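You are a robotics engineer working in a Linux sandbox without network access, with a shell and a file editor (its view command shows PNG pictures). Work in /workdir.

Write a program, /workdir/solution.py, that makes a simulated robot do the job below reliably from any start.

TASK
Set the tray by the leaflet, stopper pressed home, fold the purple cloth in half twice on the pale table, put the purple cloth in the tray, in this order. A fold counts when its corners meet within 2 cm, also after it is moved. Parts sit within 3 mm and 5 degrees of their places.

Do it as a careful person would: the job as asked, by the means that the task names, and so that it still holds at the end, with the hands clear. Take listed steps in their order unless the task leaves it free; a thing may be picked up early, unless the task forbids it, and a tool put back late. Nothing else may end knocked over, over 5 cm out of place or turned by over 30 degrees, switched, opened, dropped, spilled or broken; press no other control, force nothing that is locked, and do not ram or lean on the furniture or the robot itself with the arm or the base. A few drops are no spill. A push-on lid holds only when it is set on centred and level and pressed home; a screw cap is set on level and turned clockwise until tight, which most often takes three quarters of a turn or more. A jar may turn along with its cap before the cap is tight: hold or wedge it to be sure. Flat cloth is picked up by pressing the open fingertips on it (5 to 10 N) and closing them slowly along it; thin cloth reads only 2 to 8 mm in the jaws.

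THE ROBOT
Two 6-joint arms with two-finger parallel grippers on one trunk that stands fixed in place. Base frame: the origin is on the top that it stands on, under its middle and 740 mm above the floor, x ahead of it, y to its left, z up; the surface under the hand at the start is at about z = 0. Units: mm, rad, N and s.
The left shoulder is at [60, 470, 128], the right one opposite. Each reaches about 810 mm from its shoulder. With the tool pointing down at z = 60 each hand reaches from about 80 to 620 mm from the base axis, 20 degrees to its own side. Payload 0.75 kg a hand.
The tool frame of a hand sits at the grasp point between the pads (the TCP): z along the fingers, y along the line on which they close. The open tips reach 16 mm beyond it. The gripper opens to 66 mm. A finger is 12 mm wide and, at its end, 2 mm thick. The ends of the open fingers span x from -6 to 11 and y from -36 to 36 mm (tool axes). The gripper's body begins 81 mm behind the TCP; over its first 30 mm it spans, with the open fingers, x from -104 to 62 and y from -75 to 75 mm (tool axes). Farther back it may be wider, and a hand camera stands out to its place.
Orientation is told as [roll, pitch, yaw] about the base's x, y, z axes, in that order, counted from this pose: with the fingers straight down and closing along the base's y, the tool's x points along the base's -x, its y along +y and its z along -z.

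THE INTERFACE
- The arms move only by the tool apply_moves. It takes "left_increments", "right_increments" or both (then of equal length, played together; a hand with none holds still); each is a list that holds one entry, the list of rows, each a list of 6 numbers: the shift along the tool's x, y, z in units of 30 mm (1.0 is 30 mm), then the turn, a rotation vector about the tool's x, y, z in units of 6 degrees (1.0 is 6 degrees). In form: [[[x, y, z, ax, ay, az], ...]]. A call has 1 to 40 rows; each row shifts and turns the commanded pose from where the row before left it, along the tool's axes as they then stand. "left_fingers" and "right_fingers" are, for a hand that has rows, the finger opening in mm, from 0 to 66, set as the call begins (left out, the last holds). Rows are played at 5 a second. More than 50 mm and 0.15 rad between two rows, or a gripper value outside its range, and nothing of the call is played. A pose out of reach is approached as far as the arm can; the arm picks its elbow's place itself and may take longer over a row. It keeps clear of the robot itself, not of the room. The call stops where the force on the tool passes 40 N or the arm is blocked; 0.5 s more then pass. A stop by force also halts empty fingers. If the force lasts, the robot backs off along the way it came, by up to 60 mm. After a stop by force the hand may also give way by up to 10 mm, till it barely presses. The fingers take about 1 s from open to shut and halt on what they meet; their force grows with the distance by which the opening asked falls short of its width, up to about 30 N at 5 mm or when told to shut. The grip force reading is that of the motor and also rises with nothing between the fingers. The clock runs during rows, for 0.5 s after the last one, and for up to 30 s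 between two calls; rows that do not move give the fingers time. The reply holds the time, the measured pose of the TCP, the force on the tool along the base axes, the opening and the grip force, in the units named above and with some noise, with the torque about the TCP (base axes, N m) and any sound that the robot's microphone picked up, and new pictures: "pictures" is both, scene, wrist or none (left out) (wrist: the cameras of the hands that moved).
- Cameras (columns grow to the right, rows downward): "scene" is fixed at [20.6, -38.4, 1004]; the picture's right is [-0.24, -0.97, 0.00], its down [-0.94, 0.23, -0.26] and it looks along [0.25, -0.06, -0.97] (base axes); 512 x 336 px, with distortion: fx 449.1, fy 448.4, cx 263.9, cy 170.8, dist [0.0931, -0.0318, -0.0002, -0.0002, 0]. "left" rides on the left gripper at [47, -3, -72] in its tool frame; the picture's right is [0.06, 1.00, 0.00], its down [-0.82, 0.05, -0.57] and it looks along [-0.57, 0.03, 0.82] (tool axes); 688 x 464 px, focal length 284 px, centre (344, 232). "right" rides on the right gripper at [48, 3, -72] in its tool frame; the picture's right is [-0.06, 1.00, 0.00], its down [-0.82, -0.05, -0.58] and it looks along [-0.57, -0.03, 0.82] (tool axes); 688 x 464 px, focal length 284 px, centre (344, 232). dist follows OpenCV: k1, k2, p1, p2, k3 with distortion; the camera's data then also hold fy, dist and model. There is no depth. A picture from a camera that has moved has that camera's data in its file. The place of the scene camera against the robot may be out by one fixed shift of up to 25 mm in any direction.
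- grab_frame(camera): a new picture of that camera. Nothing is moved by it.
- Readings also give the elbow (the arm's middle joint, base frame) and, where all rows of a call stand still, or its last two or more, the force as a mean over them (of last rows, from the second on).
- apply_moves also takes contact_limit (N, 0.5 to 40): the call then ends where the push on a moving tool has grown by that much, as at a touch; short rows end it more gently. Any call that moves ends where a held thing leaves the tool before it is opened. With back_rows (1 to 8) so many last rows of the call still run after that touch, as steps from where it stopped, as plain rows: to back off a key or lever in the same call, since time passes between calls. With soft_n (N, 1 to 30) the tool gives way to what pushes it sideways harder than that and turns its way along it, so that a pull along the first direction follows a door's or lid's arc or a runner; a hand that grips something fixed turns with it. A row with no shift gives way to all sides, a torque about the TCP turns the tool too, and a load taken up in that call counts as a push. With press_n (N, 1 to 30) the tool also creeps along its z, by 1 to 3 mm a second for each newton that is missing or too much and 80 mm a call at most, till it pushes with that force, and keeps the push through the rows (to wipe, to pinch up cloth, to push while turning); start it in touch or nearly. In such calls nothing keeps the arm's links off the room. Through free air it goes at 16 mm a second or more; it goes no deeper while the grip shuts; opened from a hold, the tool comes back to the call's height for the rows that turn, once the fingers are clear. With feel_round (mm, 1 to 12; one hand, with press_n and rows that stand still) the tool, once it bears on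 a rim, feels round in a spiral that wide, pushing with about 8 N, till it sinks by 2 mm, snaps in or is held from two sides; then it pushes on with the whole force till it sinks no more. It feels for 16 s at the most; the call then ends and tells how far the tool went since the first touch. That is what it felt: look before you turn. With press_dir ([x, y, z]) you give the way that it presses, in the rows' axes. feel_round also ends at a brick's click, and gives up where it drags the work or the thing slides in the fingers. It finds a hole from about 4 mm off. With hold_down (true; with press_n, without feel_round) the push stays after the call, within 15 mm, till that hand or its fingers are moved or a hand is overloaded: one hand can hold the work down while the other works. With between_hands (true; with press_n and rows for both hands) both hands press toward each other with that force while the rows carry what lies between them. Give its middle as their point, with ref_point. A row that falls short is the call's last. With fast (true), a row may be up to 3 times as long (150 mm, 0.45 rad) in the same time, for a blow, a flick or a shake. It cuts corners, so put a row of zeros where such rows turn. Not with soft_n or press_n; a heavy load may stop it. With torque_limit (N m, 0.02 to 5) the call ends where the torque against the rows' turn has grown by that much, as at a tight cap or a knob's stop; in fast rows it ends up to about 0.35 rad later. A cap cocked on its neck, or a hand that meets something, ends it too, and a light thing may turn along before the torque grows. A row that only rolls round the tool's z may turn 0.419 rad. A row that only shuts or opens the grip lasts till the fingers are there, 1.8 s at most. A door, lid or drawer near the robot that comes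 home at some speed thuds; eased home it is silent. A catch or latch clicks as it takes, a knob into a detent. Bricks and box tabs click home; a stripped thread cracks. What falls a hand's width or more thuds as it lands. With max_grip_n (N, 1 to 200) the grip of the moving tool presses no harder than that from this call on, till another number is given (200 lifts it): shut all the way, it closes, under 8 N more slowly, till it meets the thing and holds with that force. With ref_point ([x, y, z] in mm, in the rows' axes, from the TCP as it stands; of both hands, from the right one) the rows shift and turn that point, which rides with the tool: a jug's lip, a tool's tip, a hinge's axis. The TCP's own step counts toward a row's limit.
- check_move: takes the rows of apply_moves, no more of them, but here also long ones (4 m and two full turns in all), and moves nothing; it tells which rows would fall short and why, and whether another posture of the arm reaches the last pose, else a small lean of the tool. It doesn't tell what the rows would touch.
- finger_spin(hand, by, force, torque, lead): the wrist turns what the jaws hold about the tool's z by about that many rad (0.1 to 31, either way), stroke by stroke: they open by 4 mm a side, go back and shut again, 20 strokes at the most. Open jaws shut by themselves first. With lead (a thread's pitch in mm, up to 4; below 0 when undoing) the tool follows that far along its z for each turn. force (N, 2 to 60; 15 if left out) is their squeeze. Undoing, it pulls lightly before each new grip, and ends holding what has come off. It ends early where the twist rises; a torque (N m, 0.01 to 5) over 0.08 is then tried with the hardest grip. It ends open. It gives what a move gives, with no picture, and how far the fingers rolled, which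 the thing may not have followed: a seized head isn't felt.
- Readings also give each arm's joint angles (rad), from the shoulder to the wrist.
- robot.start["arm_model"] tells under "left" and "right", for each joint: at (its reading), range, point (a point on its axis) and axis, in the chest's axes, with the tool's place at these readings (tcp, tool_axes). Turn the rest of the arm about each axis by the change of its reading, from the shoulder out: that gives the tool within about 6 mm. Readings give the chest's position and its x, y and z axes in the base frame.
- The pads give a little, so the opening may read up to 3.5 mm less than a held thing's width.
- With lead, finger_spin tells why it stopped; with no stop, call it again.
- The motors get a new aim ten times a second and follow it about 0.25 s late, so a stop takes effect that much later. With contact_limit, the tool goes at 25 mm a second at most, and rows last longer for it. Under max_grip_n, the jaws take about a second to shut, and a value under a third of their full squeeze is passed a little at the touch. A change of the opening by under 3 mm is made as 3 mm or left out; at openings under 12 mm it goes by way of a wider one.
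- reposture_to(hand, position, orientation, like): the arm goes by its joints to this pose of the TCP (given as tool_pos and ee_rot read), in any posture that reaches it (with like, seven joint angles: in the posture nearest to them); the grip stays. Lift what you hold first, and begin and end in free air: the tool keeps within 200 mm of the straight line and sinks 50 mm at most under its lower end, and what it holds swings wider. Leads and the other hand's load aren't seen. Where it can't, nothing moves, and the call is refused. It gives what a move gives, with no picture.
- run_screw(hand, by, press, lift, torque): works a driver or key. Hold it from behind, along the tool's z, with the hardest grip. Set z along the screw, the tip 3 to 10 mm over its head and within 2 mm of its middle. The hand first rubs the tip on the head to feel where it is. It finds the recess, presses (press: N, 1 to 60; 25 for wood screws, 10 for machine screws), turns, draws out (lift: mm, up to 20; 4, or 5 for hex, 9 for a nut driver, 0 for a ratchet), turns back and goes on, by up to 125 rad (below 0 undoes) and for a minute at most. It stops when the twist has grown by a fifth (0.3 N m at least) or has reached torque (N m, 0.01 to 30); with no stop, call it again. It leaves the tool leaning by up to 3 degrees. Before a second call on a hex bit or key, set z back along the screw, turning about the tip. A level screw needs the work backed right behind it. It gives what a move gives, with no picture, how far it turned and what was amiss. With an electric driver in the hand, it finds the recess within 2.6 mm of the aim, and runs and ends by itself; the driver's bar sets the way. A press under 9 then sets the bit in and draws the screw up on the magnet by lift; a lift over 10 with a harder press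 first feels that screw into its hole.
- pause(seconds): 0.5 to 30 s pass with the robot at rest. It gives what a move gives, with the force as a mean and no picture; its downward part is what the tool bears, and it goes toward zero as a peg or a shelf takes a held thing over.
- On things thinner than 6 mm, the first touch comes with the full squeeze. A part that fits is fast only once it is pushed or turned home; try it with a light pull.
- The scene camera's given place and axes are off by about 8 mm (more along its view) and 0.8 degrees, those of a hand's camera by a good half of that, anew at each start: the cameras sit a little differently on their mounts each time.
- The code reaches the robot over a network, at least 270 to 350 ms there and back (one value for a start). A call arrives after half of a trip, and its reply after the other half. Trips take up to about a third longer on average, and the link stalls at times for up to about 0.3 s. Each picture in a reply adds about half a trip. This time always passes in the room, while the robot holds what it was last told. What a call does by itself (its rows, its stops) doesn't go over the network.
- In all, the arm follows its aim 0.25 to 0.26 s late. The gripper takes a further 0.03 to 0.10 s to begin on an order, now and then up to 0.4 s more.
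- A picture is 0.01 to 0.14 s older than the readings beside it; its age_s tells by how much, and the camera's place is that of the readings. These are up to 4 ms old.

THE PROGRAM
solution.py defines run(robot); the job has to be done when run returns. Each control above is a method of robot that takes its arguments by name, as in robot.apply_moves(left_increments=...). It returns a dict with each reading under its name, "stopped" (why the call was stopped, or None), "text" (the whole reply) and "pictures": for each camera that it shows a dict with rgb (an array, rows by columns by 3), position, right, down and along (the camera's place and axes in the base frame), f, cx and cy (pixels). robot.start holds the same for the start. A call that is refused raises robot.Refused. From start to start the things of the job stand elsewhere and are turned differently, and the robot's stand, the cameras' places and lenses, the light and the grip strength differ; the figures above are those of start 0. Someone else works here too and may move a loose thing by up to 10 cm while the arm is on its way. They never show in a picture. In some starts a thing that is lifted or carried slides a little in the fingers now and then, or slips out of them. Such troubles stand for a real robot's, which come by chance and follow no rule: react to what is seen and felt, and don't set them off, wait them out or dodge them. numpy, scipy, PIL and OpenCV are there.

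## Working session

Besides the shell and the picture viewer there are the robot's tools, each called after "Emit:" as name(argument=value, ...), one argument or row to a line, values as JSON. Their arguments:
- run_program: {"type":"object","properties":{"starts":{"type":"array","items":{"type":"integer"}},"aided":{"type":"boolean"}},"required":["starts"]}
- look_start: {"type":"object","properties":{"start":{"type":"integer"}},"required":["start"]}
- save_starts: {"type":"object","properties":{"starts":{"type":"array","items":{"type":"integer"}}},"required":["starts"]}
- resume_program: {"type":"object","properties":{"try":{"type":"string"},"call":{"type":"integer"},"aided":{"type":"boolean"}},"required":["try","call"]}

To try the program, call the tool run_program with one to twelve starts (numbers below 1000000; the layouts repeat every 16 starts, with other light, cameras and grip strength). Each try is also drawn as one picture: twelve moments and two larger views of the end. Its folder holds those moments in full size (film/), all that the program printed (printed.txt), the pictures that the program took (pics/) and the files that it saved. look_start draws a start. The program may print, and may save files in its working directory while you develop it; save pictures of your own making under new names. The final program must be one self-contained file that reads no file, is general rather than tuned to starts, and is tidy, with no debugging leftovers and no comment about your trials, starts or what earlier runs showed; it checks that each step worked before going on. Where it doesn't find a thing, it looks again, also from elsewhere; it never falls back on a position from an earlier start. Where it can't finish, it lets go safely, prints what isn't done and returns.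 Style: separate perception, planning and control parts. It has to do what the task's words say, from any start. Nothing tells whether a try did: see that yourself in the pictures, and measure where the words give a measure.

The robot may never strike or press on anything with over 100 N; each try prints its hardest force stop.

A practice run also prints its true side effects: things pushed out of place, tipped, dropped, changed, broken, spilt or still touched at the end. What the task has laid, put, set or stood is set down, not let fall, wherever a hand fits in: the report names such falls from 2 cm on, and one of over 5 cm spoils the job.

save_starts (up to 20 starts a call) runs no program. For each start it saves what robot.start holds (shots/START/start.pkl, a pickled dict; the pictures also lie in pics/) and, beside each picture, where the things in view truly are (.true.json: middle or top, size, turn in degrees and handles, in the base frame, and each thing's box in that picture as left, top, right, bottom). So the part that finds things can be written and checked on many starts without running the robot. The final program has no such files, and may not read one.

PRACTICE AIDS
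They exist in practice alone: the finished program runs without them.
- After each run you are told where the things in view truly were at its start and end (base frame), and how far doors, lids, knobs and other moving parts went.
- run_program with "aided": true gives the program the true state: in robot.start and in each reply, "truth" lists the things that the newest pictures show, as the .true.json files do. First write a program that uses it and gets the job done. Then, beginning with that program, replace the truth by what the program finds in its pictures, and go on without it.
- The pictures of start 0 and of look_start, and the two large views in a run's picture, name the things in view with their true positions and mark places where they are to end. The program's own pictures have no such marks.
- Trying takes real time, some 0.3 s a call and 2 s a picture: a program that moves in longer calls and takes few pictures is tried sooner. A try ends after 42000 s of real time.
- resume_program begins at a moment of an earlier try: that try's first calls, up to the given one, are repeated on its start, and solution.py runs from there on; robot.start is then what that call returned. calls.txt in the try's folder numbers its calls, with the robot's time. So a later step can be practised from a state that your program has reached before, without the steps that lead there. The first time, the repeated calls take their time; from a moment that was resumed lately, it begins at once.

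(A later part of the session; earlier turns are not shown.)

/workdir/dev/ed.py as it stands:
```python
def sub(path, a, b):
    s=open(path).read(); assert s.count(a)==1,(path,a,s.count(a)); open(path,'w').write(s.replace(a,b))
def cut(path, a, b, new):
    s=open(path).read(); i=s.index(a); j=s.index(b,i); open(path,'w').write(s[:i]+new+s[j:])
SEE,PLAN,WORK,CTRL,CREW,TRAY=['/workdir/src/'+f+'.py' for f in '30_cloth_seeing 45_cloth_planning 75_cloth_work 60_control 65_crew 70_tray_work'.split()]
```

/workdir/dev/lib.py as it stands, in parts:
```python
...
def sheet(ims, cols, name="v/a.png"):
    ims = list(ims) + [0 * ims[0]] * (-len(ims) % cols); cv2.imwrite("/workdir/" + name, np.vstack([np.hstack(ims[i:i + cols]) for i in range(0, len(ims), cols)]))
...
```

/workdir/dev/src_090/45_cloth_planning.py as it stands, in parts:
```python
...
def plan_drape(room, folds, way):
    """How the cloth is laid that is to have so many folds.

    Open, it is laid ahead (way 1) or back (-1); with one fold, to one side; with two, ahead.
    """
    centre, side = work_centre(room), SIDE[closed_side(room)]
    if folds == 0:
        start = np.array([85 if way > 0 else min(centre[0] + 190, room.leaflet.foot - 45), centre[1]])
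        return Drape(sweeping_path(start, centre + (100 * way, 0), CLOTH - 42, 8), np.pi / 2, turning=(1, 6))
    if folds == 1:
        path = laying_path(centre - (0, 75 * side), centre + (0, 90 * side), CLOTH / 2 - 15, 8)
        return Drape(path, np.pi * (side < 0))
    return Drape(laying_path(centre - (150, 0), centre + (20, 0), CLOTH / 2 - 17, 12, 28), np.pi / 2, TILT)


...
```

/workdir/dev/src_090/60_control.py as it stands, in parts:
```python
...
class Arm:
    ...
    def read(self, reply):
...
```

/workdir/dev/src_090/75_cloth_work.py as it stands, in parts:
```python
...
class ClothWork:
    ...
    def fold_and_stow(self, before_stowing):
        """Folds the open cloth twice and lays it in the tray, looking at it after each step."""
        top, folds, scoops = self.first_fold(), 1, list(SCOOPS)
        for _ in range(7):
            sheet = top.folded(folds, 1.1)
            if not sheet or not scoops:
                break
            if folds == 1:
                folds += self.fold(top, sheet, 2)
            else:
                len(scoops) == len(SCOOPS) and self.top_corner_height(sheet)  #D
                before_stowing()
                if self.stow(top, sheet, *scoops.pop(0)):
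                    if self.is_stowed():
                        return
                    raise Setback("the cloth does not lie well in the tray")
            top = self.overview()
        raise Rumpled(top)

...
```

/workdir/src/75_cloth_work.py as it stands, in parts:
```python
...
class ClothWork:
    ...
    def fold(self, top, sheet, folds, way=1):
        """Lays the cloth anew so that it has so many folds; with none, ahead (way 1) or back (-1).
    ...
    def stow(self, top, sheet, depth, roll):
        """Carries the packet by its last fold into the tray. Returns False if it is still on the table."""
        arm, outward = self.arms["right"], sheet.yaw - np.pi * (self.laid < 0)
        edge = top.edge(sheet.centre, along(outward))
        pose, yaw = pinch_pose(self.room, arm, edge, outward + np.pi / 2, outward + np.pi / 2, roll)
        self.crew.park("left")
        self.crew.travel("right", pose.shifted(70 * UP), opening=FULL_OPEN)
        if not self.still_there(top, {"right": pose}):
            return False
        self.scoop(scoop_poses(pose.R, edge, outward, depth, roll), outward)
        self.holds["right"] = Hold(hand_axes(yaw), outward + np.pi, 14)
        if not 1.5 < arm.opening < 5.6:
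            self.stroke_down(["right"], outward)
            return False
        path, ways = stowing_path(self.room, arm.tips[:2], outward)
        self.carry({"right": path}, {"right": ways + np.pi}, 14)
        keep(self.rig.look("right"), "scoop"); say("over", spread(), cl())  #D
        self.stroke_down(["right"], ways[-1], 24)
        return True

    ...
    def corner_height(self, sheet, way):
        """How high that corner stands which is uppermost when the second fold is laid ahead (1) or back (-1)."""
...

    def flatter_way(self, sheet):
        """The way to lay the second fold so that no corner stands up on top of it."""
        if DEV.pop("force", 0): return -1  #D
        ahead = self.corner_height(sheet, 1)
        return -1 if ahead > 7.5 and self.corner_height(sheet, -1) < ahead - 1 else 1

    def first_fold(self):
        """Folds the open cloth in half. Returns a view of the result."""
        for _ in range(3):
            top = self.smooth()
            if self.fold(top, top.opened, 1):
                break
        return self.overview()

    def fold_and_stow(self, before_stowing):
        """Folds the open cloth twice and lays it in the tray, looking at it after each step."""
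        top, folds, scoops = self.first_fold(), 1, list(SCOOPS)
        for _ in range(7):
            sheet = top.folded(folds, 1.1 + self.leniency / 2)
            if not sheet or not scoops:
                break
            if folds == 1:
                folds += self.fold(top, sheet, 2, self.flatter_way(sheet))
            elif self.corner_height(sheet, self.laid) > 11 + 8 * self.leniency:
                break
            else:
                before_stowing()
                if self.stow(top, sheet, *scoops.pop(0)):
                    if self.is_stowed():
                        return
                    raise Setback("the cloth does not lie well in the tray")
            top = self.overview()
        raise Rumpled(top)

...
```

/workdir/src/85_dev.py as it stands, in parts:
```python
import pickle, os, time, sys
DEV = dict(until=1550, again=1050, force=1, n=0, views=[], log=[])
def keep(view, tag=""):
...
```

```bash
cd /workdir && sed -n 280,306p src/75_cloth_work.py && cat src/45_cloth_planning.py
```

```text
        """
        other, side, (x, y) = OTHER[hand], SIDE[hand], self.centre
        width = dist(self.arms[hand].tips, self.arms[other].tips)
        lanes = {hand: y + side * width / 2, other: y - side * width / 2}
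        bodies = {hand: -side * (np.pi / 2 + 0.33 * ahead), other: side * (np.pi / 2 + 0.83 * ahead)}
        start, end = (115, x + 130) if ahead > 0 else (x + 150, x - 130)
        self.carry({name: [at((x, lane), 260)] for name, lane in lanes.items()}, bodies, 25, 4,
                   lean=crowding(width))
        self.carry({name: laying_path(np.array([start, lanes[name]]), np.array([end, lanes[name]]), 210, height)
                    for name, height in ((hand, 20), (other, 42))}, bodies, lean=crowding(width))
        self.release([hand], False)
        stand = np.array([x - 70 * ahead, y + side * max(15, 170 - width / 2)])
        top = self.close_view(hand, stand, -side * (np.pi / 2 - 0.97 * ahead), 200)
        return top, top.tip((-ahead, 0))

    def open_out(self, hand, top, tip):
        """From a line, takes the two ends of a crease along the stripes and lays the cloth open by it.

        If the second end does not show, the cloth is taken by a new tip; the hand on it is returned.
        """
        other, corner = OTHER[hand], top.corner(tip)
        way = 0.0 if top.is_striped_along(corner.hem(0.0)[1], tip, 80) else np.pi
        first = corner_grip(top, tip, way)
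        self.take(other, first)
        self.holds[other].body = corner.hem(way)[1]
        top, tip = self.lay_diagonal(hand, np.cos(way))
        second = corner_grip(top, tip, SIDE[hand] * np.pi / 2)
# =============================================================================
# Planning: the cloth
# =============================================================================

TILT = 0.7          # how far the hands lean when they lay four layers, which a sharp bend would shift
TIP_INSET = 34.0    # of a pinch from the tip that it is to lift
SLOPE = 0.35        # of the ridge that rises behind a lifted pinch
NEAREST = 80.0      # how close the tips of two hands that lean apart can come
SCOOPS = [(19, 0.25), (21, 0.35), (18, 0.15), (22, 0.3)]    # depth and roll of the tries to take the packet


def work_centre(room):
    """The middle of the free stretch of table on which the cloth is spread."""
    centres = lattice([min(275.0, room.leaflet.foot - 195)], np.arange(-140.0, 80.0, 5.0))
    points = at_level(centres[:, None] + lattice(*[np.linspace(-0.5, 0.5, 7) * CLOTH] * 2), 5)
    gaps = np.minimum(room.tray.distance(points), room.board.distance(points) + 10).min(1)
    return centres[np.argmax(np.minimum(gaps, 45) - 0.1 * np.abs(centres[:, 1]))]


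def leaning(room, arm, point, axes):
    """The tool pose with the tips at a point, swung from `axes` no more than reach and room ask."""
    best, best_gap, bearing = None, -np.inf, arm.bearing(point)
    for lean in np.arange(0.0, 1.5, 0.05):
        for toward in (bearing, bearing + np.pi, heading(-point), 0.0)[:4 if 0 < lean < 0.7 else 1]:
            pose = tips_at(point, turn(lean * at(along(toward - np.pi / 2), 0)) @ axes)
            if arm.margin(pose) > 0.11:
                gap = room.clearance(pose.apply(HAND_BODY)).min()
                if gap > 20:
                    return pose
                if gap > best_gap + 2:
                    best, best_gap = pose, gap
    if best_gap < 3:
        raise Setback(f"the {arm.name} hand cannot reach {np.round(point)}")
    return best


def pinch_pose(room, arm, xy, line, prefer=None, roll=0.0):
    """The pose for a pinch at xy with the tool's x along a line, of the two ways round the better.

    Returns it with its yaw.
    """
    prefer = arm.bearing(xy) if prefer is None else prefer
    nearest = prefer + wrap(line - prefer, np.pi)
    level = max(room.level(xy + aside * along(line + np.pi / 2)) for aside in (-22, 0, 22))
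    for yaw in (nearest, nearest - np.pi * np.sign(nearest - arm.bearing(xy))):
        for lean in np.arange(0.0, 0.9, 0.05):
            toward = yaw + np.pi * (np.cos(yaw - arm.bearing(xy)) < 0)
            pose = tips_at(at(xy, level), turn(roll * at(along(line), 0)) @ hand_axes(yaw, lean, toward))
            if (min(arm.margin(pose), arm.margin(pose.shifted(70 * UP))) > 0.1
                    and room.clearance(pose.apply(HAND_BODY)).min() > 10):
                return pose, yaw
    raise Setback(f"the {arm.name} hand cannot pinch at {np.round(xy)}")


def finger_room(room, xy, line, span):
    """The room round both open tips of a pinch: on the table, on the board or in the compartment."""
    feet = xy + np.outer((-0.5, 0, 0.5), span * along(line + np.pi / 2))
    return np.maximum(room.clearance(at_level(feet, 18), board=False), -room.compartment.aside(feet)).min()


@dataclass
class Grip:
    """A place at which the cloth is to be pinched, and the heading from there into it."""
    xy: np.ndarray
    body: float
    at_tip: bool = True

    @property
    def spot(self):
        return self.xy + TIP_INSET * self.at_tip * along(self.body)


def grip_merit(room, arm, grip):
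    """Rates how well a hand gets at a grip: 0 is ideal, None is not possible."""
    gap = finger_room(room, grip.spot, grip.body, 44)
    if gap < 12 + 8 * grip.at_tip:
        return None
    try:
        pose = pinch_pose(room, arm, grip.spot, grip.body)[0]
    except Setback:
        return None
    return min(gap - 30, 0) / 20 - angle_between(pose.R[:, 2], -UP)


def first_grips(room, arms, top):
    """Hands and grips by which cloth in any state can be lifted, the tip that sticks out most first."""
    middle, depths = work_centre(room), top.sample(top.depth, top.spots)
    tips = [top.tip(along(angle)) for angle in np.radians(np.arange(0, 360, 15))]
    tips = [tip for k, tip in enumerate(tips) if k == 0 or dist(tip, tips[k - 1]) > 12]
    heart, inner = top.spots[np.argmax(depths)], top.spots[depths > min(22, 0.8 * depths.max())]
    grips = [(np.linalg.norm((tip - heart) / (28, 20)), Grip(tip, top.inward(tip, 60))) for tip in tips]
    grips += [(-dist(spot, middle) / 300, Grip(spot, room.tray.yaw + quarter * np.pi / 2, False))
              for spot in inner[::len(inner) // 40 + 1] for quarter in (0, 1)]
    choices = [(worth, "left" if grip.xy[1] > middle[1] else "right", grip) for worth, grip in grips]
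    merits = [grip_merit(room, arms[hand], grip) for _, hand, grip in choices]
    order = sorted((-choices[k][0] - merit, k) for k, merit in enumerate(merits) if merit is not None)
    return [choices[k][1:] for _, k in order]


def corner_grip(top, tip, toward):
    """The grip for a flap's crease on one hem of a corner; the tip itself if that hem is not straight."""
    corner = top.corner(tip)
    way, inward = corner.hem(toward)
    line = corner.point + (FLAP + np.arange(-20, 21, 4))[:, None] * along(way)
    say("hem", top.sample(top.depth, line), top.sample(top.depth, [corner.point]))  #D
    if np.abs(top.sample(top.depth, line)).max() > 8:
        return Grip(tip, top.inward(tip, 60))
    return Grip(corner.point + FLAP * along(way), inward, False)


def crowding(width):
    """How far two hands that face each other have to lean back, to work so close together."""
    return 0.4 * (width < 240)


def laying_path(start, end, length, height, brush=45):
    """Points for laying down what hangs `length` below the tips, from `start` to `end`.

    The hem is brushed along the table first, so that it trails and does not curl under.
    """
    way = end - start
    first = min(1 - (length - brush - height + 12) / np.linalg.norm(way), 0.5)
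    shares = [0, *np.linspace(first, 1, 6)]
    heights = [length + 8, *np.linspace(length - brush, height, 6)]
    return [at(start, length + 30)] + [at(start + share * way, z) for share, z in zip(shares, heights)]


def sweeping_path(start, end, length, height):
    """Like a laying path, but arched, so that a curled hem is dragged open from its first touch on."""
    drops = np.array([0, 0.06, 0.14, 0.24, 0.4, 0.6, 0.8, 1])
    return [at(start, length + 30)] + [at(end + (1 - drop) ** 2.6 * (start - end), length + drop * (height - length))
                                       for drop in drops]


def tilting(way, angle):
    """The turn that leans a hand toward the way in which it lays, so that its fingers trail."""
    return turn(angle * at(along(way + np.pi / 2), 0))


@dataclass
class Station:
    """A place on the way of a crease that both hands hold."""
    middle: np.ndarray
    across: float       # heading from the right hand to the left
    tilt: np.ndarray

    def tips(self, side, width):
        return self.middle + at(side * width / 2 * along(self.across), 0)


@dataclass
class Drape:
    """Both hands lift a crease by its ends, and lay what hangs from it down along a path."""
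    path: list
    across: float
    tilt: float = 0.0
    turning: tuple = (6, 12)    # the stations on the way up between which the crease is turned

    @property
    def way(self):
        return heading((self.path[-1] - self.path[0])[:2])

    def stations(self, middle, across):
        """The stations on the way up from where the crease lies, and those on the way down."""
        lays = self.path[1:] + [self.path[-1] + at(18 * along(self.way), -2)]
        summit = at(middle, self.path[0][2] + 15)
        lifts = [*np.linspace(at(middle, 70), summit, 6, endpoint=False), *np.linspace(summit, self.path[0], 7)]
        headings = across + ramp(np.arange(len(lifts)), *self.turning) * wrap(self.across - across)
        return ([Station(point, turned, np.eye(3)) for point, turned in zip(lifts, headings)],
                [Station(point, self.across, tilting(self.way, self.tilt * (k > 0)))
                 for k, point in enumerate(lays)])


def closed_side(room):
    """The side toward which the first fold is laid."""
    return "left" if work_centre(room)[1] > -25 else "right"


def plan_drape(room, folds, way):
    """How the cloth is laid that is to have so many folds.

    With one fold it is laid to one side; open or with two, ahead (way 1) or back (-1).
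    """
    centre, side = work_centre(room), SIDE[closed_side(room)]
    if folds == 0:
        start = np.array([85 if way > 0 else min(centre[0] + 190, room.leaflet.foot - 45), centre[1]])
        return Drape(sweeping_path(start, centre + (100 * way, 0), CLOTH - 42, 8), np.pi / 2, turning=(1, 6))
    if folds == 1:
        path = sweeping_path(centre - (0, 80 * side), centre + (0, 90 * side), CLOTH / 2 - 10, 8)
        return Drape(path, np.pi * (side < 0))
    path = laying_path(centre - (150 * way, 0), centre + (20 * way, 0), CLOTH / 2 - 17, 12, 28)
    return Drape(path, np.pi / 2, TILT)


def crease_ends(room, top, sheet, folds, laid):
    """Where the hands pinch the crease that gives so many folds; for none, that of a flap."""
    ahead = laid * ((FLAP, CLOTH / 2, sheet.size[0] / 2)[folds] - sheet.size[0] / 2)
    ends = {}
    for hand, side in SIDE.items():
        outward = along(sheet.yaw + side * np.pi / 2)
        inset = 10 if folds < 2 else 6 if hand == closed_side(room) else 23
        ends[hand] = top.edge(sheet.point(ahead, 0), outward) - inset * outward
    show_top(top, "Tends", list(ends.values()))  #D
    return ends


def crease_poses(room, arms, ends):
    """Poses for pinching both ends of a crease. Hands that are close together lean apart."""
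    poses = {}
    for hand, xy in ends.items():
        inward = heading(ends[OTHER[hand]] - xy)
        if dist(*ends.values()) > 235:
            poses[hand] = pinch_pose(room, arms[hand], xy, inward, inward)[0]
        else:
            twist = wrap(inward + np.pi - arms[hand].bearing(xy - (45, 0)))
            yaw = inward + np.pi - twist + np.clip(twist, -2.85, 2.85)
            poses[hand] = tips_at(at(xy, 0), hand_axes(yaw, 0.35, yaw + np.pi))
    return poses


def sloping(poses, high):
    """The poses at the ends of a crease when one end has been lifted, as though all were one piece."""
    top, foot = (poses[hand].apply(TIPS) for hand in (high, OTHER[high]))
    slope, lifted = tilting(heading(foot - top), SLOPE), top + dist(top, foot) * np.sin(SLOPE) * UP
    return {hand: Pose(lifted + slope @ (pose.p - top), slope @ pose.R) for hand, pose in poses.items()}


def check_room(room, pose, opening):
    if room.clearance(pose.apply(finger_points(opening))).min() < 1:
        say("NOTE", "no room")  #D
        raise Setback("there is no room for the fingers")


def stroking_poses(room, arm, corner, gap):
    """Poses by opening: one finger tip pins the cloth behind a turned-over corner, the other skims outward."""
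    outward, poses = corner.bisector + np.pi, {}
    pin = at(corner.point - max(gap + 40, 2 * gap + 18) * along(outward), 0)
    axes = pinch_pose(room, arm, pin[:2], outward + np.pi / 2)[0].R
    for opening in (16, 30, 42, 54, FULL_OPEN):
        slope = tilting(outward, -3 / opening)
        poses[opening] = tips_at(pin + slope @ at(opening / 2 * along(outward), 0), slope @ axes)
    check_room(room, poses[FULL_OPEN], FULL_OPEN)
    return poses


def bending_poses(room, arm, corner, tip):
    """Poses to take a standing corner by its faces, bend it back over the hanging cloth, and lay it down.

    A sharp bend sets in the cloth. It is undone only by bending well past flat.
    """
    outward = corner.bisector + np.pi
    foot = at(tip[:2] - np.clip(16 - tip[2], 0, 8) * along(outward), max(tip[2] - 11, 3))
    axes = pinch_pose(room, arm, foot[:2], outward + np.pi / 2)[0].R
    poses = [leaning(room, arm, foot + at(out * along(outward), up), tilting(outward, tilt) @ axes)
             for out, up, tilt in ((0, 0, 0), (-10, 25, 0.4), (-68, 80, 1.2), (-15, 35, 0.7), (2, 2, 0.55))]
    check_room(room, poses[0], 36)
    check_room(room, poses[-1], 12)
    return poses


def scoop_poses(axes, edge, outward, depth, roll):
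    """Poses by opening: one finger tip stays `depth` within an edge, the other sweeps in along the table."""
    pin, way = at(edge - depth * along(outward), -0.5), at(np.cos(roll) * along(outward), np.sin(roll))
    return {opening: tips_at(pin + opening / 2 * way, axes)
            for opening in (depth + 9, depth + 3, depth - 3, 6)}


def stowing_path(room, start, way):
    """Points for drawing the packet by its last fold over the rim, and the headings that it takes on."""
    box = room.compartment
    ends = [start, start + 70 * along(way), box.point(-220, 0), box.point(-24, 0)]
    shares = np.linspace(0, 1, 14)[1:, None]
    curve = sum(weight * shares ** k * (1 - shares) ** (3 - k) * end
                for k, (weight, end) in enumerate(zip((1, 3, 3, 1), ends)))
    path = [at(xy, min(25 + 15 * k, 65)) for k, xy in enumerate(curve)]
    path += [at(box.point(26, 0), 30), at(box.point(52, 0), TRAY_FLOOR + 7)]
    tail, ways = start - 75 * along(way), []
    for point in path:
        ways.append(heading(point[:2] - tail))
        tail = point[:2] - 75 * along(ways[-1])
    return path, np.array(ways)
```

```bash
cd /workdir && cat src/30_cloth_seeing.py; cat dev/x1.py dev/x14.py dev/wrap.py; cat src/90_main.py src/86_common.py
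```

```text
# =============================================================================
# Perception: the cloth
# =============================================================================

CLOTH = 290.0       # the cloth's side
FLAP = 48.0         # the strip that is doubled over while the cloth hangs open between the hands
EAR = 9.0           # a corner that falls short by more than this is curled
QUADRANTS = np.array([(1, 1), (-1, 1), (-1, -1), (1, -1)])


def grown(mask, radius):
    return ndimage.distance_transform_edt(~mask) <= radius if mask.any() else mask


def largest_patch(mask):
    labels, count = ndimage.label(mask)
    if not count:
        return mask
    return ndimage.binary_fill_holes(labels == np.argmax(np.bincount(labels.ravel())[1:]) + 1)


def cloth_pixels(view, dark_ground=False):
    """Masks of the purple cloth with its white stripes, and of bare wood."""
    red, blue, light = view.tints
    glare = grown(~grown(view.rgb[..., 1] < 250, 6), 6)
    sunlit = (view.rgb[..., 2] > 248) & (blue + view.cast[1] > 0.08) & (red > 0.04)
    clear = view.clear & ~glare
    purple = ndimage.binary_opening(((blue > 0.24) & (red > -0.12) & (light > 45) | sunlit) & clear,
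                                    iterations=2)
    cloth = grown(purple, 12) & (blue > 0.0) & (red > -0.15) & clear
    if dark_ground and purple.any():
        cloth &= light > np.where(purple, 0.4, 0.6) * np.median(light[purple])
    cloth = ndimage.binary_propagation(purple & cloth, mask=ndimage.binary_opening(cloth))
    wood = (blue < -0.04) & (red > 0.04) & (light > 50)
    return cloth, view.clear & ~cloth & (dark_ground | wood | glare)


def shirt_pixels(view):
    red, blue, light = view.tints
    yellow = ndimage.binary_opening((blue < -0.45) & (red < -0.55 * blue) & (light > 30), iterations=3)
    return grown(yellow, 8)


class Heap:
    """The space that a heap of cloth may take up: a mound over the footprint that the views show."""

    STEP = 8.0

    def __init__(self, views, masks, area, height, smoothing):
        xs, ys = np.arange(*area[:2], self.STEP), np.arange(*area[2:], self.STEP)
        spots = lattice(xs, ys)
        base = (vote(views, masks, at_level(spots, 3.0)) > 0.65).reshape(len(xs), len(ys))
        base = largest_patch(~grown(~grown(largest_patch(base), smoothing), smoothing))
        tops = np.minimum(10 + 1.3 * self.STEP * ndimage.distance_transform_edt(base), height) * base
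        self.base = spots[base.ravel()]
        self.tree = cKDTree(np.concatenate([at_level(spots[tops.ravel() > z], z)
                                            for z in np.arange(3.0, height, self.STEP)]))

    def distance(self, points):
        return np.minimum(self.tree.query(points, distance_upper_bound=150)[0], 150) - self.STEP / 2


@dataclass
class Corner:
    """The place where two hems meet at a right angle, or would if the tip were not curled."""
    point: np.ndarray
    bisector: float

    def hem(self, toward):
        """The headings along the hem that runs more toward a direction, and from it into the cloth."""
        side = np.sign(wrap(toward - self.bisector))
        return self.bisector + side * np.pi / 4, self.bisector - side * np.pi / 4


class TopView:
    """The cloth's outline on the table at one pixel per mm, carved from several views."""

    CORNER, SIZE = np.array([0.0, -520.0]), (600, 940)

    def __init__(self, views, level=1.5, dark_ground=False):
        grid = np.stack([*np.meshgrid(*map(np.arange, self.SIZE), indexing="ij")], -1) + self.CORNER
        grid = np.concatenate([grid, np.full(self.SIZE + (1,), level)], -1)
        cloth, bare = np.zeros(self.SIZE, np.float32), np.zeros(self.SIZE, np.float32)
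        self.rgb, sharpest = np.zeros(self.SIZE + (3,), np.uint8), np.zeros(self.SIZE)
        for view in views:
            pixels = view.project(grid).astype(np.float32)
            masks = np.dstack([*cloth_pixels(view, dark_ground), view.clear]).astype(np.float32)
            masks = cv2.remap(masks, pixels, None, cv2.INTER_LINEAR)
            weight = (view.camera.p[2] / np.sum((grid - view.camera.p) ** 2, -1) * 300) ** 2
            cloth += weight * masks[..., 0]
            bare += weight * masks[..., 1]
            better = weight * (masks[..., 2] > 0.99) > sharpest
            self.rgb[better] = cv2.remap(view.rgb, pixels, None, cv2.INTER_LINEAR)[better]
            sharpest[better] = weight[better]
        self.bare = bare > 0.6 * cloth + 1e-3
        self.cloth = largest_patch(ndimage.binary_opening((cloth > 0.01) & ~self.bare))
        self.depth = (ndimage.distance_transform_edt(self.cloth)
                      - ndimage.distance_transform_edt(~self.cloth))
        contours = cv2.findContours(self.cloth.astype(np.uint8), cv2.RETR_EXTERNAL,
                                    cv2.CHAIN_APPROX_NONE)[0]
        if not contours:
            raise Setback("the cloth cannot be seen")
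        self.outline = max(contours, key=len)[:, 0, ::-1] + self.CORNER

    def sample(self, image, points):
        return ndimage.map_coordinates(image, (np.asarray(points, float) - self.CORNER).T, order=1)

    def gap(self, point):
        """How far a point lies outside the cloth."""
        return -self.sample(self.depth, [point])[0]

    @cached_property
    def spots(self):
        return np.argwhere(self.cloth) + self.CORNER

    def agrees_with(self, earlier):
        """Whether the cloth still lies where an earlier view has shown it."""
        changed = self.bare & (earlier.depth > 7) | self.cloth & (earlier.depth < -25)
        say("changed", changed.sum())  #D
        return changed.sum() < 500

    def tip(self, direction, near=None, radius=45):
        """The outline's farthest point in a direction, if need be of those near a place."""
        points = self.outline
        if near is not None:
            points = points[np.linalg.norm(points - near, axis=1) < radius]
        if not len(points):
            raise Setback("the cloth is not where it should be")
        reach = points @ unit(direction)
        return points[reach > reach.max() - 1.0].mean(0)

    def far_tip(self, origin, toward):
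        """The tip that lies farthest from a place toward a heading; a clean corner is preferred."""
        tips = [self.tip(along(toward + swerve)) for swerve in (0.0, -0.5, 0.5)]
        return max(tips, key=lambda tip: dist(tip, origin) + 25 * self.is_corner(tip))

    def inward(self, point, radius=40):
        """The heading from a point of the outline into the cloth."""
        spots = self.spots - point
        return heading(spots[np.linalg.norm(spots, axis=1) < radius].mean(0))

    def is_corner(self, tip):
        """Whether the cloth fills a right angle at a tip, as a corner that is not curled does."""
        radii = np.linalg.norm(self.spots - tip, axis=1)
        angles = [np.sum((a <= radii) & (radii < b)) * 2 / (b * b - a * a) for a, b in ((12, 25), (25, 45))]
        say("angles", np.degrees(angles))  #D
        return all(80 < angle < 112 for angle in np.degrees(angles))

    def weave(self, point, radius):
        """The heading of the stripes round a point, to which all hems run parallel or square."""
        pale = ndimage.gaussian_filter(self.rgb[..., 1] / (self.rgb[..., 2] + 1.0), 1.5)
        spots = self.spots[np.linalg.norm(self.spots - point, axis=1) < radius]
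        spots = spots[self.sample(self.depth, spots) > 7]
        dx, dy = (self.sample(slope, spots) for slope in np.gradient(pale))
        return np.angle(-np.sum((dx + 1j * dy) ** 2)) / 2

    def is_striped_along(self, way, point, radius):
        return abs(wrap(self.weave(point, radius) - way, np.pi)) < np.pi / 4

    def corner(self, tip):
        """The corner at a tip of the outline."""
        inward = self.inward(tip, 60)
        bisector = inward + wrap(self.weave(tip, 80) + np.pi / 4 - inward, np.pi / 2)
        axes = along(bisector + np.array([np.pi / 4, -np.pi / 4]))
        points = self.outline[np.linalg.norm(self.outline - tip, axis=1) < 60]
        return Corner(np.percentile(points @ axes.T, 10, axis=0) @ axes, bisector)

    def edge(self, start, direction):
        """The last point of the cloth on a line from `start`."""
        line = start + np.arange(0, 260, 0.5)[:, None] * unit(direction)
        inside = np.flatnonzero(self.sample(self.depth, line) > 0.5)
        if not len(inside):
            raise Setback("the cloth is not where it should be")
        return line[inside[-1]]

    def pinch_spot(self, target, yaw, span, margin=5.0):
        """The place nearest to `target` where both open finger tips bear on cloth."""
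        offsets = lattice(np.arange(-70, 71), np.arange(-70, 71))
        spots = target + offsets[np.argsort(np.linalg.norm(offsets, axis=1))]
        for aside in (-1, 0, 1):
            foot = aside * (span / 2 + 1) * along(yaw + np.pi / 2)
            spots = spots[self.sample(self.depth, spots + foot) >= margin]
        if not len(spots):
            raise Setback("there is no place to pinch the cloth")
        return spots[0]

    def rectangle(self, size):
        """The rectangle of about a given size that runs along the most of the outline."""
        points = self.outline[::3]

        def score(rows, width):
            local = np.einsum("nmi,nji->nmj", points - rows[:, None, :2],
                              along(rows[:, 2:3] + np.array([0, np.pi / 2])))
            beyond = (np.abs(local) - rows[:, None, 3:] / 2).max(-1)
            return (np.exp(-(beyond / width) ** 2) - ramp(beyond, width, 4 * width)).mean(1)

        shifts = np.arange(-30, 31, 10)
        rows = lattice(*(c + shifts for c in self.spots.mean(0)), np.radians(np.arange(-45, 45, 5)), size[:1], size[1:])
        best = rows[np.argmax(score(rows, 10))]
        for width in (8, 4):
            best, support = climb(lambda rows: score(rows, width), best, [3, 3, 0.02, 4, 4], 4)
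        return Slab((*best[3:], 0), best[:2], best[2], support)

    def flaws(self, sheet):
        """How far the cloth falls short of a rectangle's corners, and misses points along its sides."""
        corners = np.array([sheet.point(*(sign * sheet.size[:2] / 2)) for sign in QUADRANTS])
        sides = np.linspace(corners, np.roll(corners, -1, 0), 21)[3:-3]
        return -self.sample(self.depth, corners), np.abs(self.sample(self.depth, sides.reshape(-1, 2))).reshape(-1, 4).T

    @cached_property
    def opened(self):
        """The cloth as a rectangle if it lies more or less open, with a flap at one side; else None."""
        sheet = self.rectangle(np.array([len(self.spots) / CLOTH, CLOTH]))
        c, (l, n, r, _) = self.flaws(sheet); say("opened", sheet.centre, np.array(sheet.size[:2]), np.degrees(sheet.yaw), sheet.support, c, l[3:].max(), n.max(), r[:-3].max())  #D
        return sheet if sheet.size[0] > 195 and abs(sheet.size[1] - CLOTH) < 18 and sheet.support > 0.4 else None

    def free_corners(self, laid):
        """By their side, the corners that trail when the open cloth is laid ahead (1) or back (-1)."""
        sheet = self.opened
        return {hand: Corner(sheet.point(-laid * sheet.size[0] / 2, side * sheet.size[1] / 2),
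                             sheet.yaw + np.arctan2(-side, laid)) for hand, side in SIDE.items()}

    def bluntness(self, laid):
        return max(self.gap(corner.point) for corner in self.free_corners(laid).values())

    def hems_are_straight(self, laid):
        """Whether the open cloth's hems are straight everywhere but at its flap."""
        one, free, other, _ = self.flaws(replace(self.opened, yaw=self.opened.yaw + np.pi * (laid < 0)))[1]
        return max(*one[3:], *free, *other[:-3]) < 7.5 and -9 < self.opened.size[1] - CLOTH < 12

    @cached_property
    def strip(self):
        """The cloth as a rectangle if it lies more or less folded once; else None."""
        size = np.array([CLOTH, CLOTH / 2])
        sheet = self.rectangle(size)
        return sheet if sheet.support > 0.5 and np.abs(sheet.size[:2] - size).max() < 28 else None

    def folded(self, folds, leniency):
        """The cloth as a rectangle, if it has the clean outline that so many folds give; else None.

        Layers that miss each other make a folded side too long, by half of what they miss.
        """
        halved = np.array([folds > 1, True])
        size = CLOTH / (1 + halved)
        sheet = self.rectangle(size)
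        (corners, sides), excess = self.flaws(sheet), sheet.size[:2] - size
        say("sheet", folds, sheet.centre, excess, np.degrees(sheet.yaw), sheet.support, corners, sides.max(1), spread())  #D
        clean = (corners.max() < 9 + 5 * leniency and sides.max() < 4.5 + 2.5 * leniency
                 and sheet.support > 0.85 - 0.15 * leniency)
        return sheet if clean and np.all((-9 < excess) & (excess < np.where(halved, 8 + 2 * leniency, 12))) else None


def height_by_shadow(view, corner, outward):
    """How high the cloth stands at a corner, by how much of the table it hides from a low camera."""
    beyond, aside = along(outward + np.array([0, np.pi / 2])) @ (TopView([view], 0.0).outline - corner).T
    hidden = np.max(beyond[np.abs(aside) < 30], initial=0.0)
    return hidden * view.camera.p[2] / (dist(view.camera.p[:2], corner) + hidden)


def standing_tip(views, corner):
    """The tip of a corner that is curled upward, from views across the cloth; None if it is not."""
    outward, cameras = -along(corner.bisector), np.array([view.camera.p for view in views])
    shadows = np.array([at(TopView([view], 0.0).tip(outward, corner.point, 60), 0) for view in views])
    tip = nearest_to_rays(cameras, unit(shadows - cameras), np.zeros(len(views), int), 1)[0]
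    beyond, aside = (tip[:2] - corner.point) @ np.array([outward, along(corner.bisector + np.pi / 2)]).T
    say("TIP", np.array([beyond, aside, tip[2]]), true_tip(corner))  #D
    return tip if 10.5 < tip[2] < 35 and beyond + tip[2] > -7 and abs(aside) < 11 else None
def state(robot, runs):
    c = robot.start["clock"]; key = min(runs, key=lambda k: abs(k - c)); run, job = runs[key]
    robot = Spy(robot); crew = resumed_crew(robot, run); job(crew, ClothWork(crew))
def nextvar(V):
    f = "/workdir/dev/counter"; k = int(open(f).read()); open(f, "w").write(str(k + 1)); say("VARIANT", k, V[k % len(V)]); return V[k % len(V)]
def iron(w, top, sheet, spans, row=48):
    far = closed_side(w.room); side = -SIDE[far]; poses = {}
    for hand, way in ((far, 1), (OTHER[far], -1)):
        xy = sheet.point(way * (sheet.size[0] / 2 - 12), side * (sheet.size[1] / 2 - row))
        poses[hand] = pinch_pose(w.room, w.arms[hand], xy, sheet.yaw)[0]
    for hand, pose in poses.items(): w.crew.travel(hand, pose.shifted(70 * UP), opening=spans[0])
    w.touch_down(poses, spans[0]); say("down", [w.arms[h].force[2] for h in HANDS], cl())
    for span in spans[1:]:
        w.rig.fingers(dict.fromkeys(HANDS, span), rows=2, pictures="wrist"); [keep(w.rig.picture(h), "iron") for h in HANDS]; say("iron", [w.arms[h].opening for h in HANDS], cl())
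    w.rig.move({h: p.shifted(30 * UP) for h, p in poses.items()}, step=10, touching=True)
    for h in HANDS: w.arms[h].rebase(None, None)
    w.rig.move({hand: raised(arm, arm.pose.shifted((0, SIDE[hand] * 100, 0)), 130) for hand, arm in w.arms.items()})
    top = w.overview(); top.folded(1, 1); return top
def job(crew, w):
    top = w.overview(); w.fold(top, top.opened, 1); top = w.overview(); top.folded(1, 1)
    top = iron(w, top, top.strip, [44, 44], 32)
    top = iron(w, top, top.strip, [48, 36, 48])
    top = iron(w, top, top.strip, [48, 24, 48])
def run(robot):
    state(robot, {854: ("090_start147", job), 1451: ("090_start154", job)})
_run = run
def run(robot):
    import traceback
    try: _run(robot)
    except Exception as e:
        open("trace.txt", "w").write(traceback.format_exc()); print("EXC", repr(e), [f.name + ":" + str(f.lineno) for f in traceback.extract_tb(e.__traceback__)][2:])
# =============================================================================
# The job
# =============================================================================

def do_job(crew, left_to_do):
    views = crew.calibrate()
    crew.map_room(views)
    tray, cloth = TrayWork(crew, views), ClothWork(crew)

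    def check_tray():
        if not tray.confirm():
            tray.look_again()
            tray.set_tray(cloth.move_off)
            crew.room.cloth = None

    tray.set_tray(cloth.move_off)
    check_tray()
    left_to_do.pop(0)
    say("TRAY SET", cloth.centre); pickle.dump(room_state(crew), open("room.pkl", "wb"))  #D
    cloth.do(check_tray)
    check_tray()
    left_to_do.pop(0)


def run(robot):
    robot = Spy(robot)  #D
    crew = Crew(robot)
    left_to_do = ["setting the tray", "folding the cloth and putting it in the tray"]
    try:
        do_job(crew, left_to_do)
    except (Unfinished, robot.Refused) as problem:
        print(f"Not done: {' and '.join(left_to_do)} ({problem}).")
    try:
        crew.put_everything_down()
        if crew.room and crew.room.shirt:
            crew.park(*HANDS)
    except (Unfinished, robot.Refused) as problem:
        print(f"The hands could not be parked ({problem}).")
    say("END", left_to_do, spread(), cl())  #D
def show_top(top, tag="top", marks=(), box=(40, 560, -420, 330)):
    im = top.rgb[:, :, ::-1].copy()
    for p in (top.outline - top.CORNER).astype(int): im[p[0], p[1]] = (0, 255, 255)
    x0, x1, y0, y1 = box; y0 = max(y0, -520)
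    im = np.ascontiguousarray(im[x0:x1, int(y0 - top.CORNER[1]):int(y1 - top.CORNER[1])][::-1, ::-1])
    px = lambda c: (int(y1 - 1 - c[1]), int(x1 - 1 - c[0]))
    if DEV.get("truth") and "purple cloth" in DEV["truth"]:
        for k, c in enumerate(corners()):
            cv2.circle(im, px(c), 2, (0, 255, 0), -1); cv2.putText(im, f"{k}", px(c + [3, -3, 0]), 0, .45, (0, 255, 0), 1)
    for m in marks: cv2.drawMarker(im, px(m), (0, 0, 255), cv2.MARKER_TILTED_CROSS, 8)
    for x in range(100, 600, 100): cv2.putText(im, str(x), (0, x1 - x + 4), 0, .35, (0, 255, 255), 1)
    for y in range(-400, 400, 100): cv2.putText(im, str(y), (y1 - y - 12, 10), 0, .35, (0, 255, 255), 1)
    DEV["n"] += 1; cv2.imwrite(f"d{DEV['n']:03d}_{tag}.png", im)

def true_tip(corner):
    if not (DEV.get("truth") or {}).get("purple cloth"): return ""
    c = corners(); t = c[np.argmin(np.linalg.norm(c[:, :2] - corner.point, axis=1))]
    return np.array([*((t[:2] - corner.point) @ along(corner.bisector + np.array([np.pi, np.pi / 2])).T), t[2]])
```

```bash
cd /workdir && cat dev/ed.py && diff dev/src_090/45_cloth_planning.py src/45_cloth_planning.py; python3 - <<'EOF'
exec(open('dev/ed.py').read())
sub(PLAN, '''    With one fold it is laid to one side; open or with two, ahead (way 1) or back (-1).''', '''    Open, it is laid ahead (way 1) or back (-1); with one fold to one side, and with two ahead.''')
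sub(PLAN, "centre - (150 * way, 0), centre + (20 * way, 0)", "centre - (150, 0), centre + (20, 0)")
sub(WORK, 'self.arms["right"], sheet.yaw - np.pi * (self.laid < 0)', 'self.arms["right"], sheet.yaw')
cut(WORK, "    def flatter_way(self, sheet):", "    def first_fold(self):", "")
sub(WORK, "self.fold(top, sheet, 2, self.flatter_way(sheet))", "self.fold(top, sheet, 2)")
sub(WORK, "self.corner_height(sheet, self.laid)", "self.corner_height(sheet, 1)")
sub("src/85_dev.py", "again=1050, force=1", "again=0")
EOF
grep -n "first_fold" -B3 -A3 src/75_cloth_work.py | head -30; cat src/65_crew.py
```

```text
def sub(path, a, b):
    s=open(path).read(); assert s.count(a)==1,(path,a,s.count(a)); open(path,'w').write(s.replace(a,b))
def cut(path, a, b, new):
    s=open(path).read(); i=s.index(a); j=s.index(b,i); open(path,'w').write(s[:i]+new+s[j:])
SEE,PLAN,WORK,CTRL,CREW,TRAY=['/workdir/src/'+f+'.py' for f in '30_cloth_seeing 45_cloth_planning 75_cloth_work 60_control 65_crew 70_tray_work'.split()]
182c182
<     Open, it is laid ahead (way 1) or back (-1); with one fold, to one side; with two, ahead.
---
>     With one fold it is laid to one side; open or with two, ahead (way 1) or back (-1).
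189c189
<         path = laying_path(centre - (0, 75 * side), centre + (0, 90 * side), CLOTH / 2 - 15, 8)
---
>         path = sweeping_path(centre - (0, 80 * side), centre + (0, 90 * side), CLOTH / 2 - 10, 8)
191c191,192
<     return Drape(laying_path(centre - (150, 0), centre + (20, 0), CLOTH / 2 - 17, 12, 28), np.pi / 2, TILT)
---
>     path = laying_path(centre - (150 * way, 0), centre + (20 * way, 0), CLOTH / 2 - 17, 12, 28)
>     return Drape(path, np.pi / 2, TILT)
530-        self.crew.park(hand)
531-        return height
532-
533:    def first_fold(self):
534-        """Folds the open cloth in half. Returns a view of the result."""
535-        for _ in range(3):
536-            top = self.smooth()
--
540-
541-    def fold_and_stow(self, before_stowing):
542-        """Folds the open cloth twice and lays it in the tray, looking at it after each step."""
543:        top, folds, scoops = self.first_fold(), 1, list(SCOOPS)
544-        for _ in range(7):
545-            sheet = top.folded(folds, 1.1 + self.leniency / 2)
546-            if not sheet or not scoops:
# =============================================================================
# Control: looking round and travelling
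# =============================================================================

# Survey poses of the left hand: x, y, z, yaw, lean and its heading. The right hand mirrors them.
SURVEY = [(340, 170, 190, -0.3, 0.45, -0.4), (240, 150, 250, -0.7, 0.25, -0.7),
          (170, 190, 240, 0.1, 0.0, 0.0), (300, 265, 240, -0.3, 0.3, -0.2),
          (290, 350, 230, -1.5, 0.0, 0.0), (400, 330, 190, -1.0, 0.3, -1.4),
          (340, 290, 240, 0.5, 0.15, -2.2), (330, 370, 220, 1.4, 0.0, 0.0),
          (320, 170, 160, 0.4, 0.45, -0.1)]
SECOND_SURVEY = [(330, 160, 175, -0.9, 0.4, -0.2), (280, 180, 200, 0.5, 0.35, -0.2),
                 (210, 150, 220, -1.3, 0.15, -1.0), (290, 230, 220, -0.9, 0.3, -0.6),
                 (380, 340, 200, -0.2, 0.1, -0.8), (360, 240, 180, -0.6, 0.4, -0.5)]
NEAR_SURVEY = [(170, 175, 160, -1.57, 0.0, 0.0), (230, 215, 170, -2.1, 0.0, 0.0)]


class Crew:
    """Both arms together with what they know of the room."""

    def __init__(self, robot):
        self.rig = Rig(robot)
        self.arms = self.rig.arms
        self.room = None

    def look_round(self, poses):
        views = []
        for x, y, z, yaw, lean, toward in poses:
            self.rig.move({hand: Pose(np.array([x, side * y - 30.0, z]),
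                                      hand_axes(side * yaw, lean, side * toward))
                           for hand, side in SIDE.items()},
                          fingers=dict.fromkeys(HANDS, FULL_OPEN), pictures="wrist")
            views += [self.rig.picture(hand) for hand in HANDS]
            [keep(v, "survey") for v in views[-2:]]  #D
        return views

    def calibrate(self):
        """Finds the true poses of hands and cameras, and the leaflet. Returns the views taken."""
        views = []
        for poses in (SURVEY, SECOND_SURVEY):
            views += self.look_round(poses)
            fit = Calibration(views, {hand: arm.chain for hand, arm in self.arms.items()},
                              {hand: arm.nominal_mount for hand, arm in self.arms.items()})
            good = fit.solve()
            leaflet = None if fit.points is None else Leaflet.through(fit.points)
            say("cal", good, leaflet, len(fit.points), fit.doubt[:, 3:5].max(0) * 1000)  #D
            if good and leaflet:
                break
        if not leaflet:
            raise Unfinished("the leaflet cannot be seen")
        for hand, arm in self.arms.items():
            arm.offsets, arm.mount = fit.result(hand)
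            arm.cast = colour_cast([view for view in views if view.hand == hand])
        save_cal(self.rig, "cal.pkl")  #D
        self.room = Room(leaflet)
        return [self.arms[view.hand].corrected(view) for view in views]

    def map_room(self, views):
        """Notes the tray, the board and the two heaps of cloth."""
        room = self.room
        room.tray, rings = find_tray(views)
        room.parts.update(rings)
        room.board = find_board(views)
        room.shirt = Heap(views, [shirt_pixels(view) for view in views], (40, 640, 180, 760), 125, 9)
        self.map_cloth(views)

    def map_cloth(self, views):
        self.room.cloth = Heap(views, [cloth_pixels(view)[0] for view in views], TABLE_AREA, 80, 2)

    def survey(self, thorough=False):
        """Looks at the whole table again."""
        self.park(*HANDS)
        views = self.look_round(SURVEY + (SECOND_SURVEY + NEAR_SURVEY) * thorough)
        self.map_room(views)
        return views

    def travel(self, hand, goal, held=None, opening=None, but=(), **options):
        """Takes a hand to a pose by a clear route."""
        arm = self.arms[hand]
        points = hand_points(max(arm.opening, opening or 0))
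        if held:
            points, but = np.concatenate([points, held.surface()]), [held.shape, *but]
        self.rig.move({hand: route(self.room, arm, goal, points, but)}, step=35 if held else 45,
                      fingers=None if opening is None else {hand: opening}, **options)

    def step_aside(self, hand):
        """Slides a hand that stands close to the other one toward its own side."""
        arm = self.arms[hand]
        if cdist(*(each.pose.apply(HAND_BODY) for each in self.arms.values())).min() < 50:
            goal = raised(arm, arm.pose.shifted((0, SIDE[hand] * 70, 0)), 90)
            if arm.margin(goal) > 0.02 and self.room.clearance(goal.apply(hand_points(arm.opening))).min() > 10:
                self.rig.move({hand: goal}, step=20, parting=True)

    def park(self, *hands):
        """Takes hands out of the way, each to its own side."""
        for hand in hands:
            self.step_aside(hand)
            goal = Pose(np.array([310.0, SIDE[hand] * 430, 215]), hand_axes(-0.3 * SIDE[hand]))
            if dist(self.arms[hand].pose.p, goal.p) > 20:
                self.travel(hand, goal)

    def look(self, hand, pose, **options):
        self.travel(hand, pose, pictures="wrist", rest=2, **options)
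        keep(self.rig.picture(hand), "look")  #D
        return self.rig.picture(hand)

    def inspect(self, hand, pose, **options):
        """Pictures of the spot at a pose's finger tips: from both sides, then from behind it."""
        arm, points = self.arms[hand], hand_points(FULL_OPEN)
        stands = [Pose(pose.apply((-20, aside, -75)), pose.R) for aside in (45, -45)]
        stands = [stand for stand in stands if arm.margin(stand) > 0.05
                  and self.room.clearance(stand.apply(points)).min() > 8]
        return [self.look(hand, stand, **options) for stand in stands + [backed_off(pose, 60)]]

    def press_down(self, hand, pose, lag, deepest=9.0):
        """Lowers a hand to a pose and on until it trails by `lag`. Returns its height over the pose."""
        arm, depth = self.arms[hand], lag + 0.5
        while True:
            stop = self.rig.move({hand: pose.shifted(-depth * UP)}, step=4, touching=True)
            height = arm.pose.p[2] - pose.p[2]
            if stop or height + depth > lag or depth >= deepest:
                return height
            depth = min(lag + 1.5 - height, deepest)

    def put_everything_down(self):
        """Lowers whatever the hands hold until it bears, lets go and draws back."""
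        holding = [hand for hand, arm in self.arms.items() if arm.shut and arm.opening > 0.6]
        for hand in holding:
            arm = self.arms[hand]
            while arm.tips[2] > 6:
                goal = raised(arm, arm.pose.shifted(-min(arm.tips[2] - 3, 12) * UP), 0)
                if arm.margin(goal) < 0.02 or self.rig.move({hand: goal}, step=6, touching=True):
                    break
                if arm.pose.p[2] - goal.p[2] > 4:
                    break
            self.rig.fingers({hand: min(arm.opening + 25, FULL_OPEN)})
        for hand, arm in self.arms.items():
            if arm.tips[2] < 100:
                self.rig.move({hand: raised(arm, backed_off(arm.pose, 25), 110)}, step=15)
```

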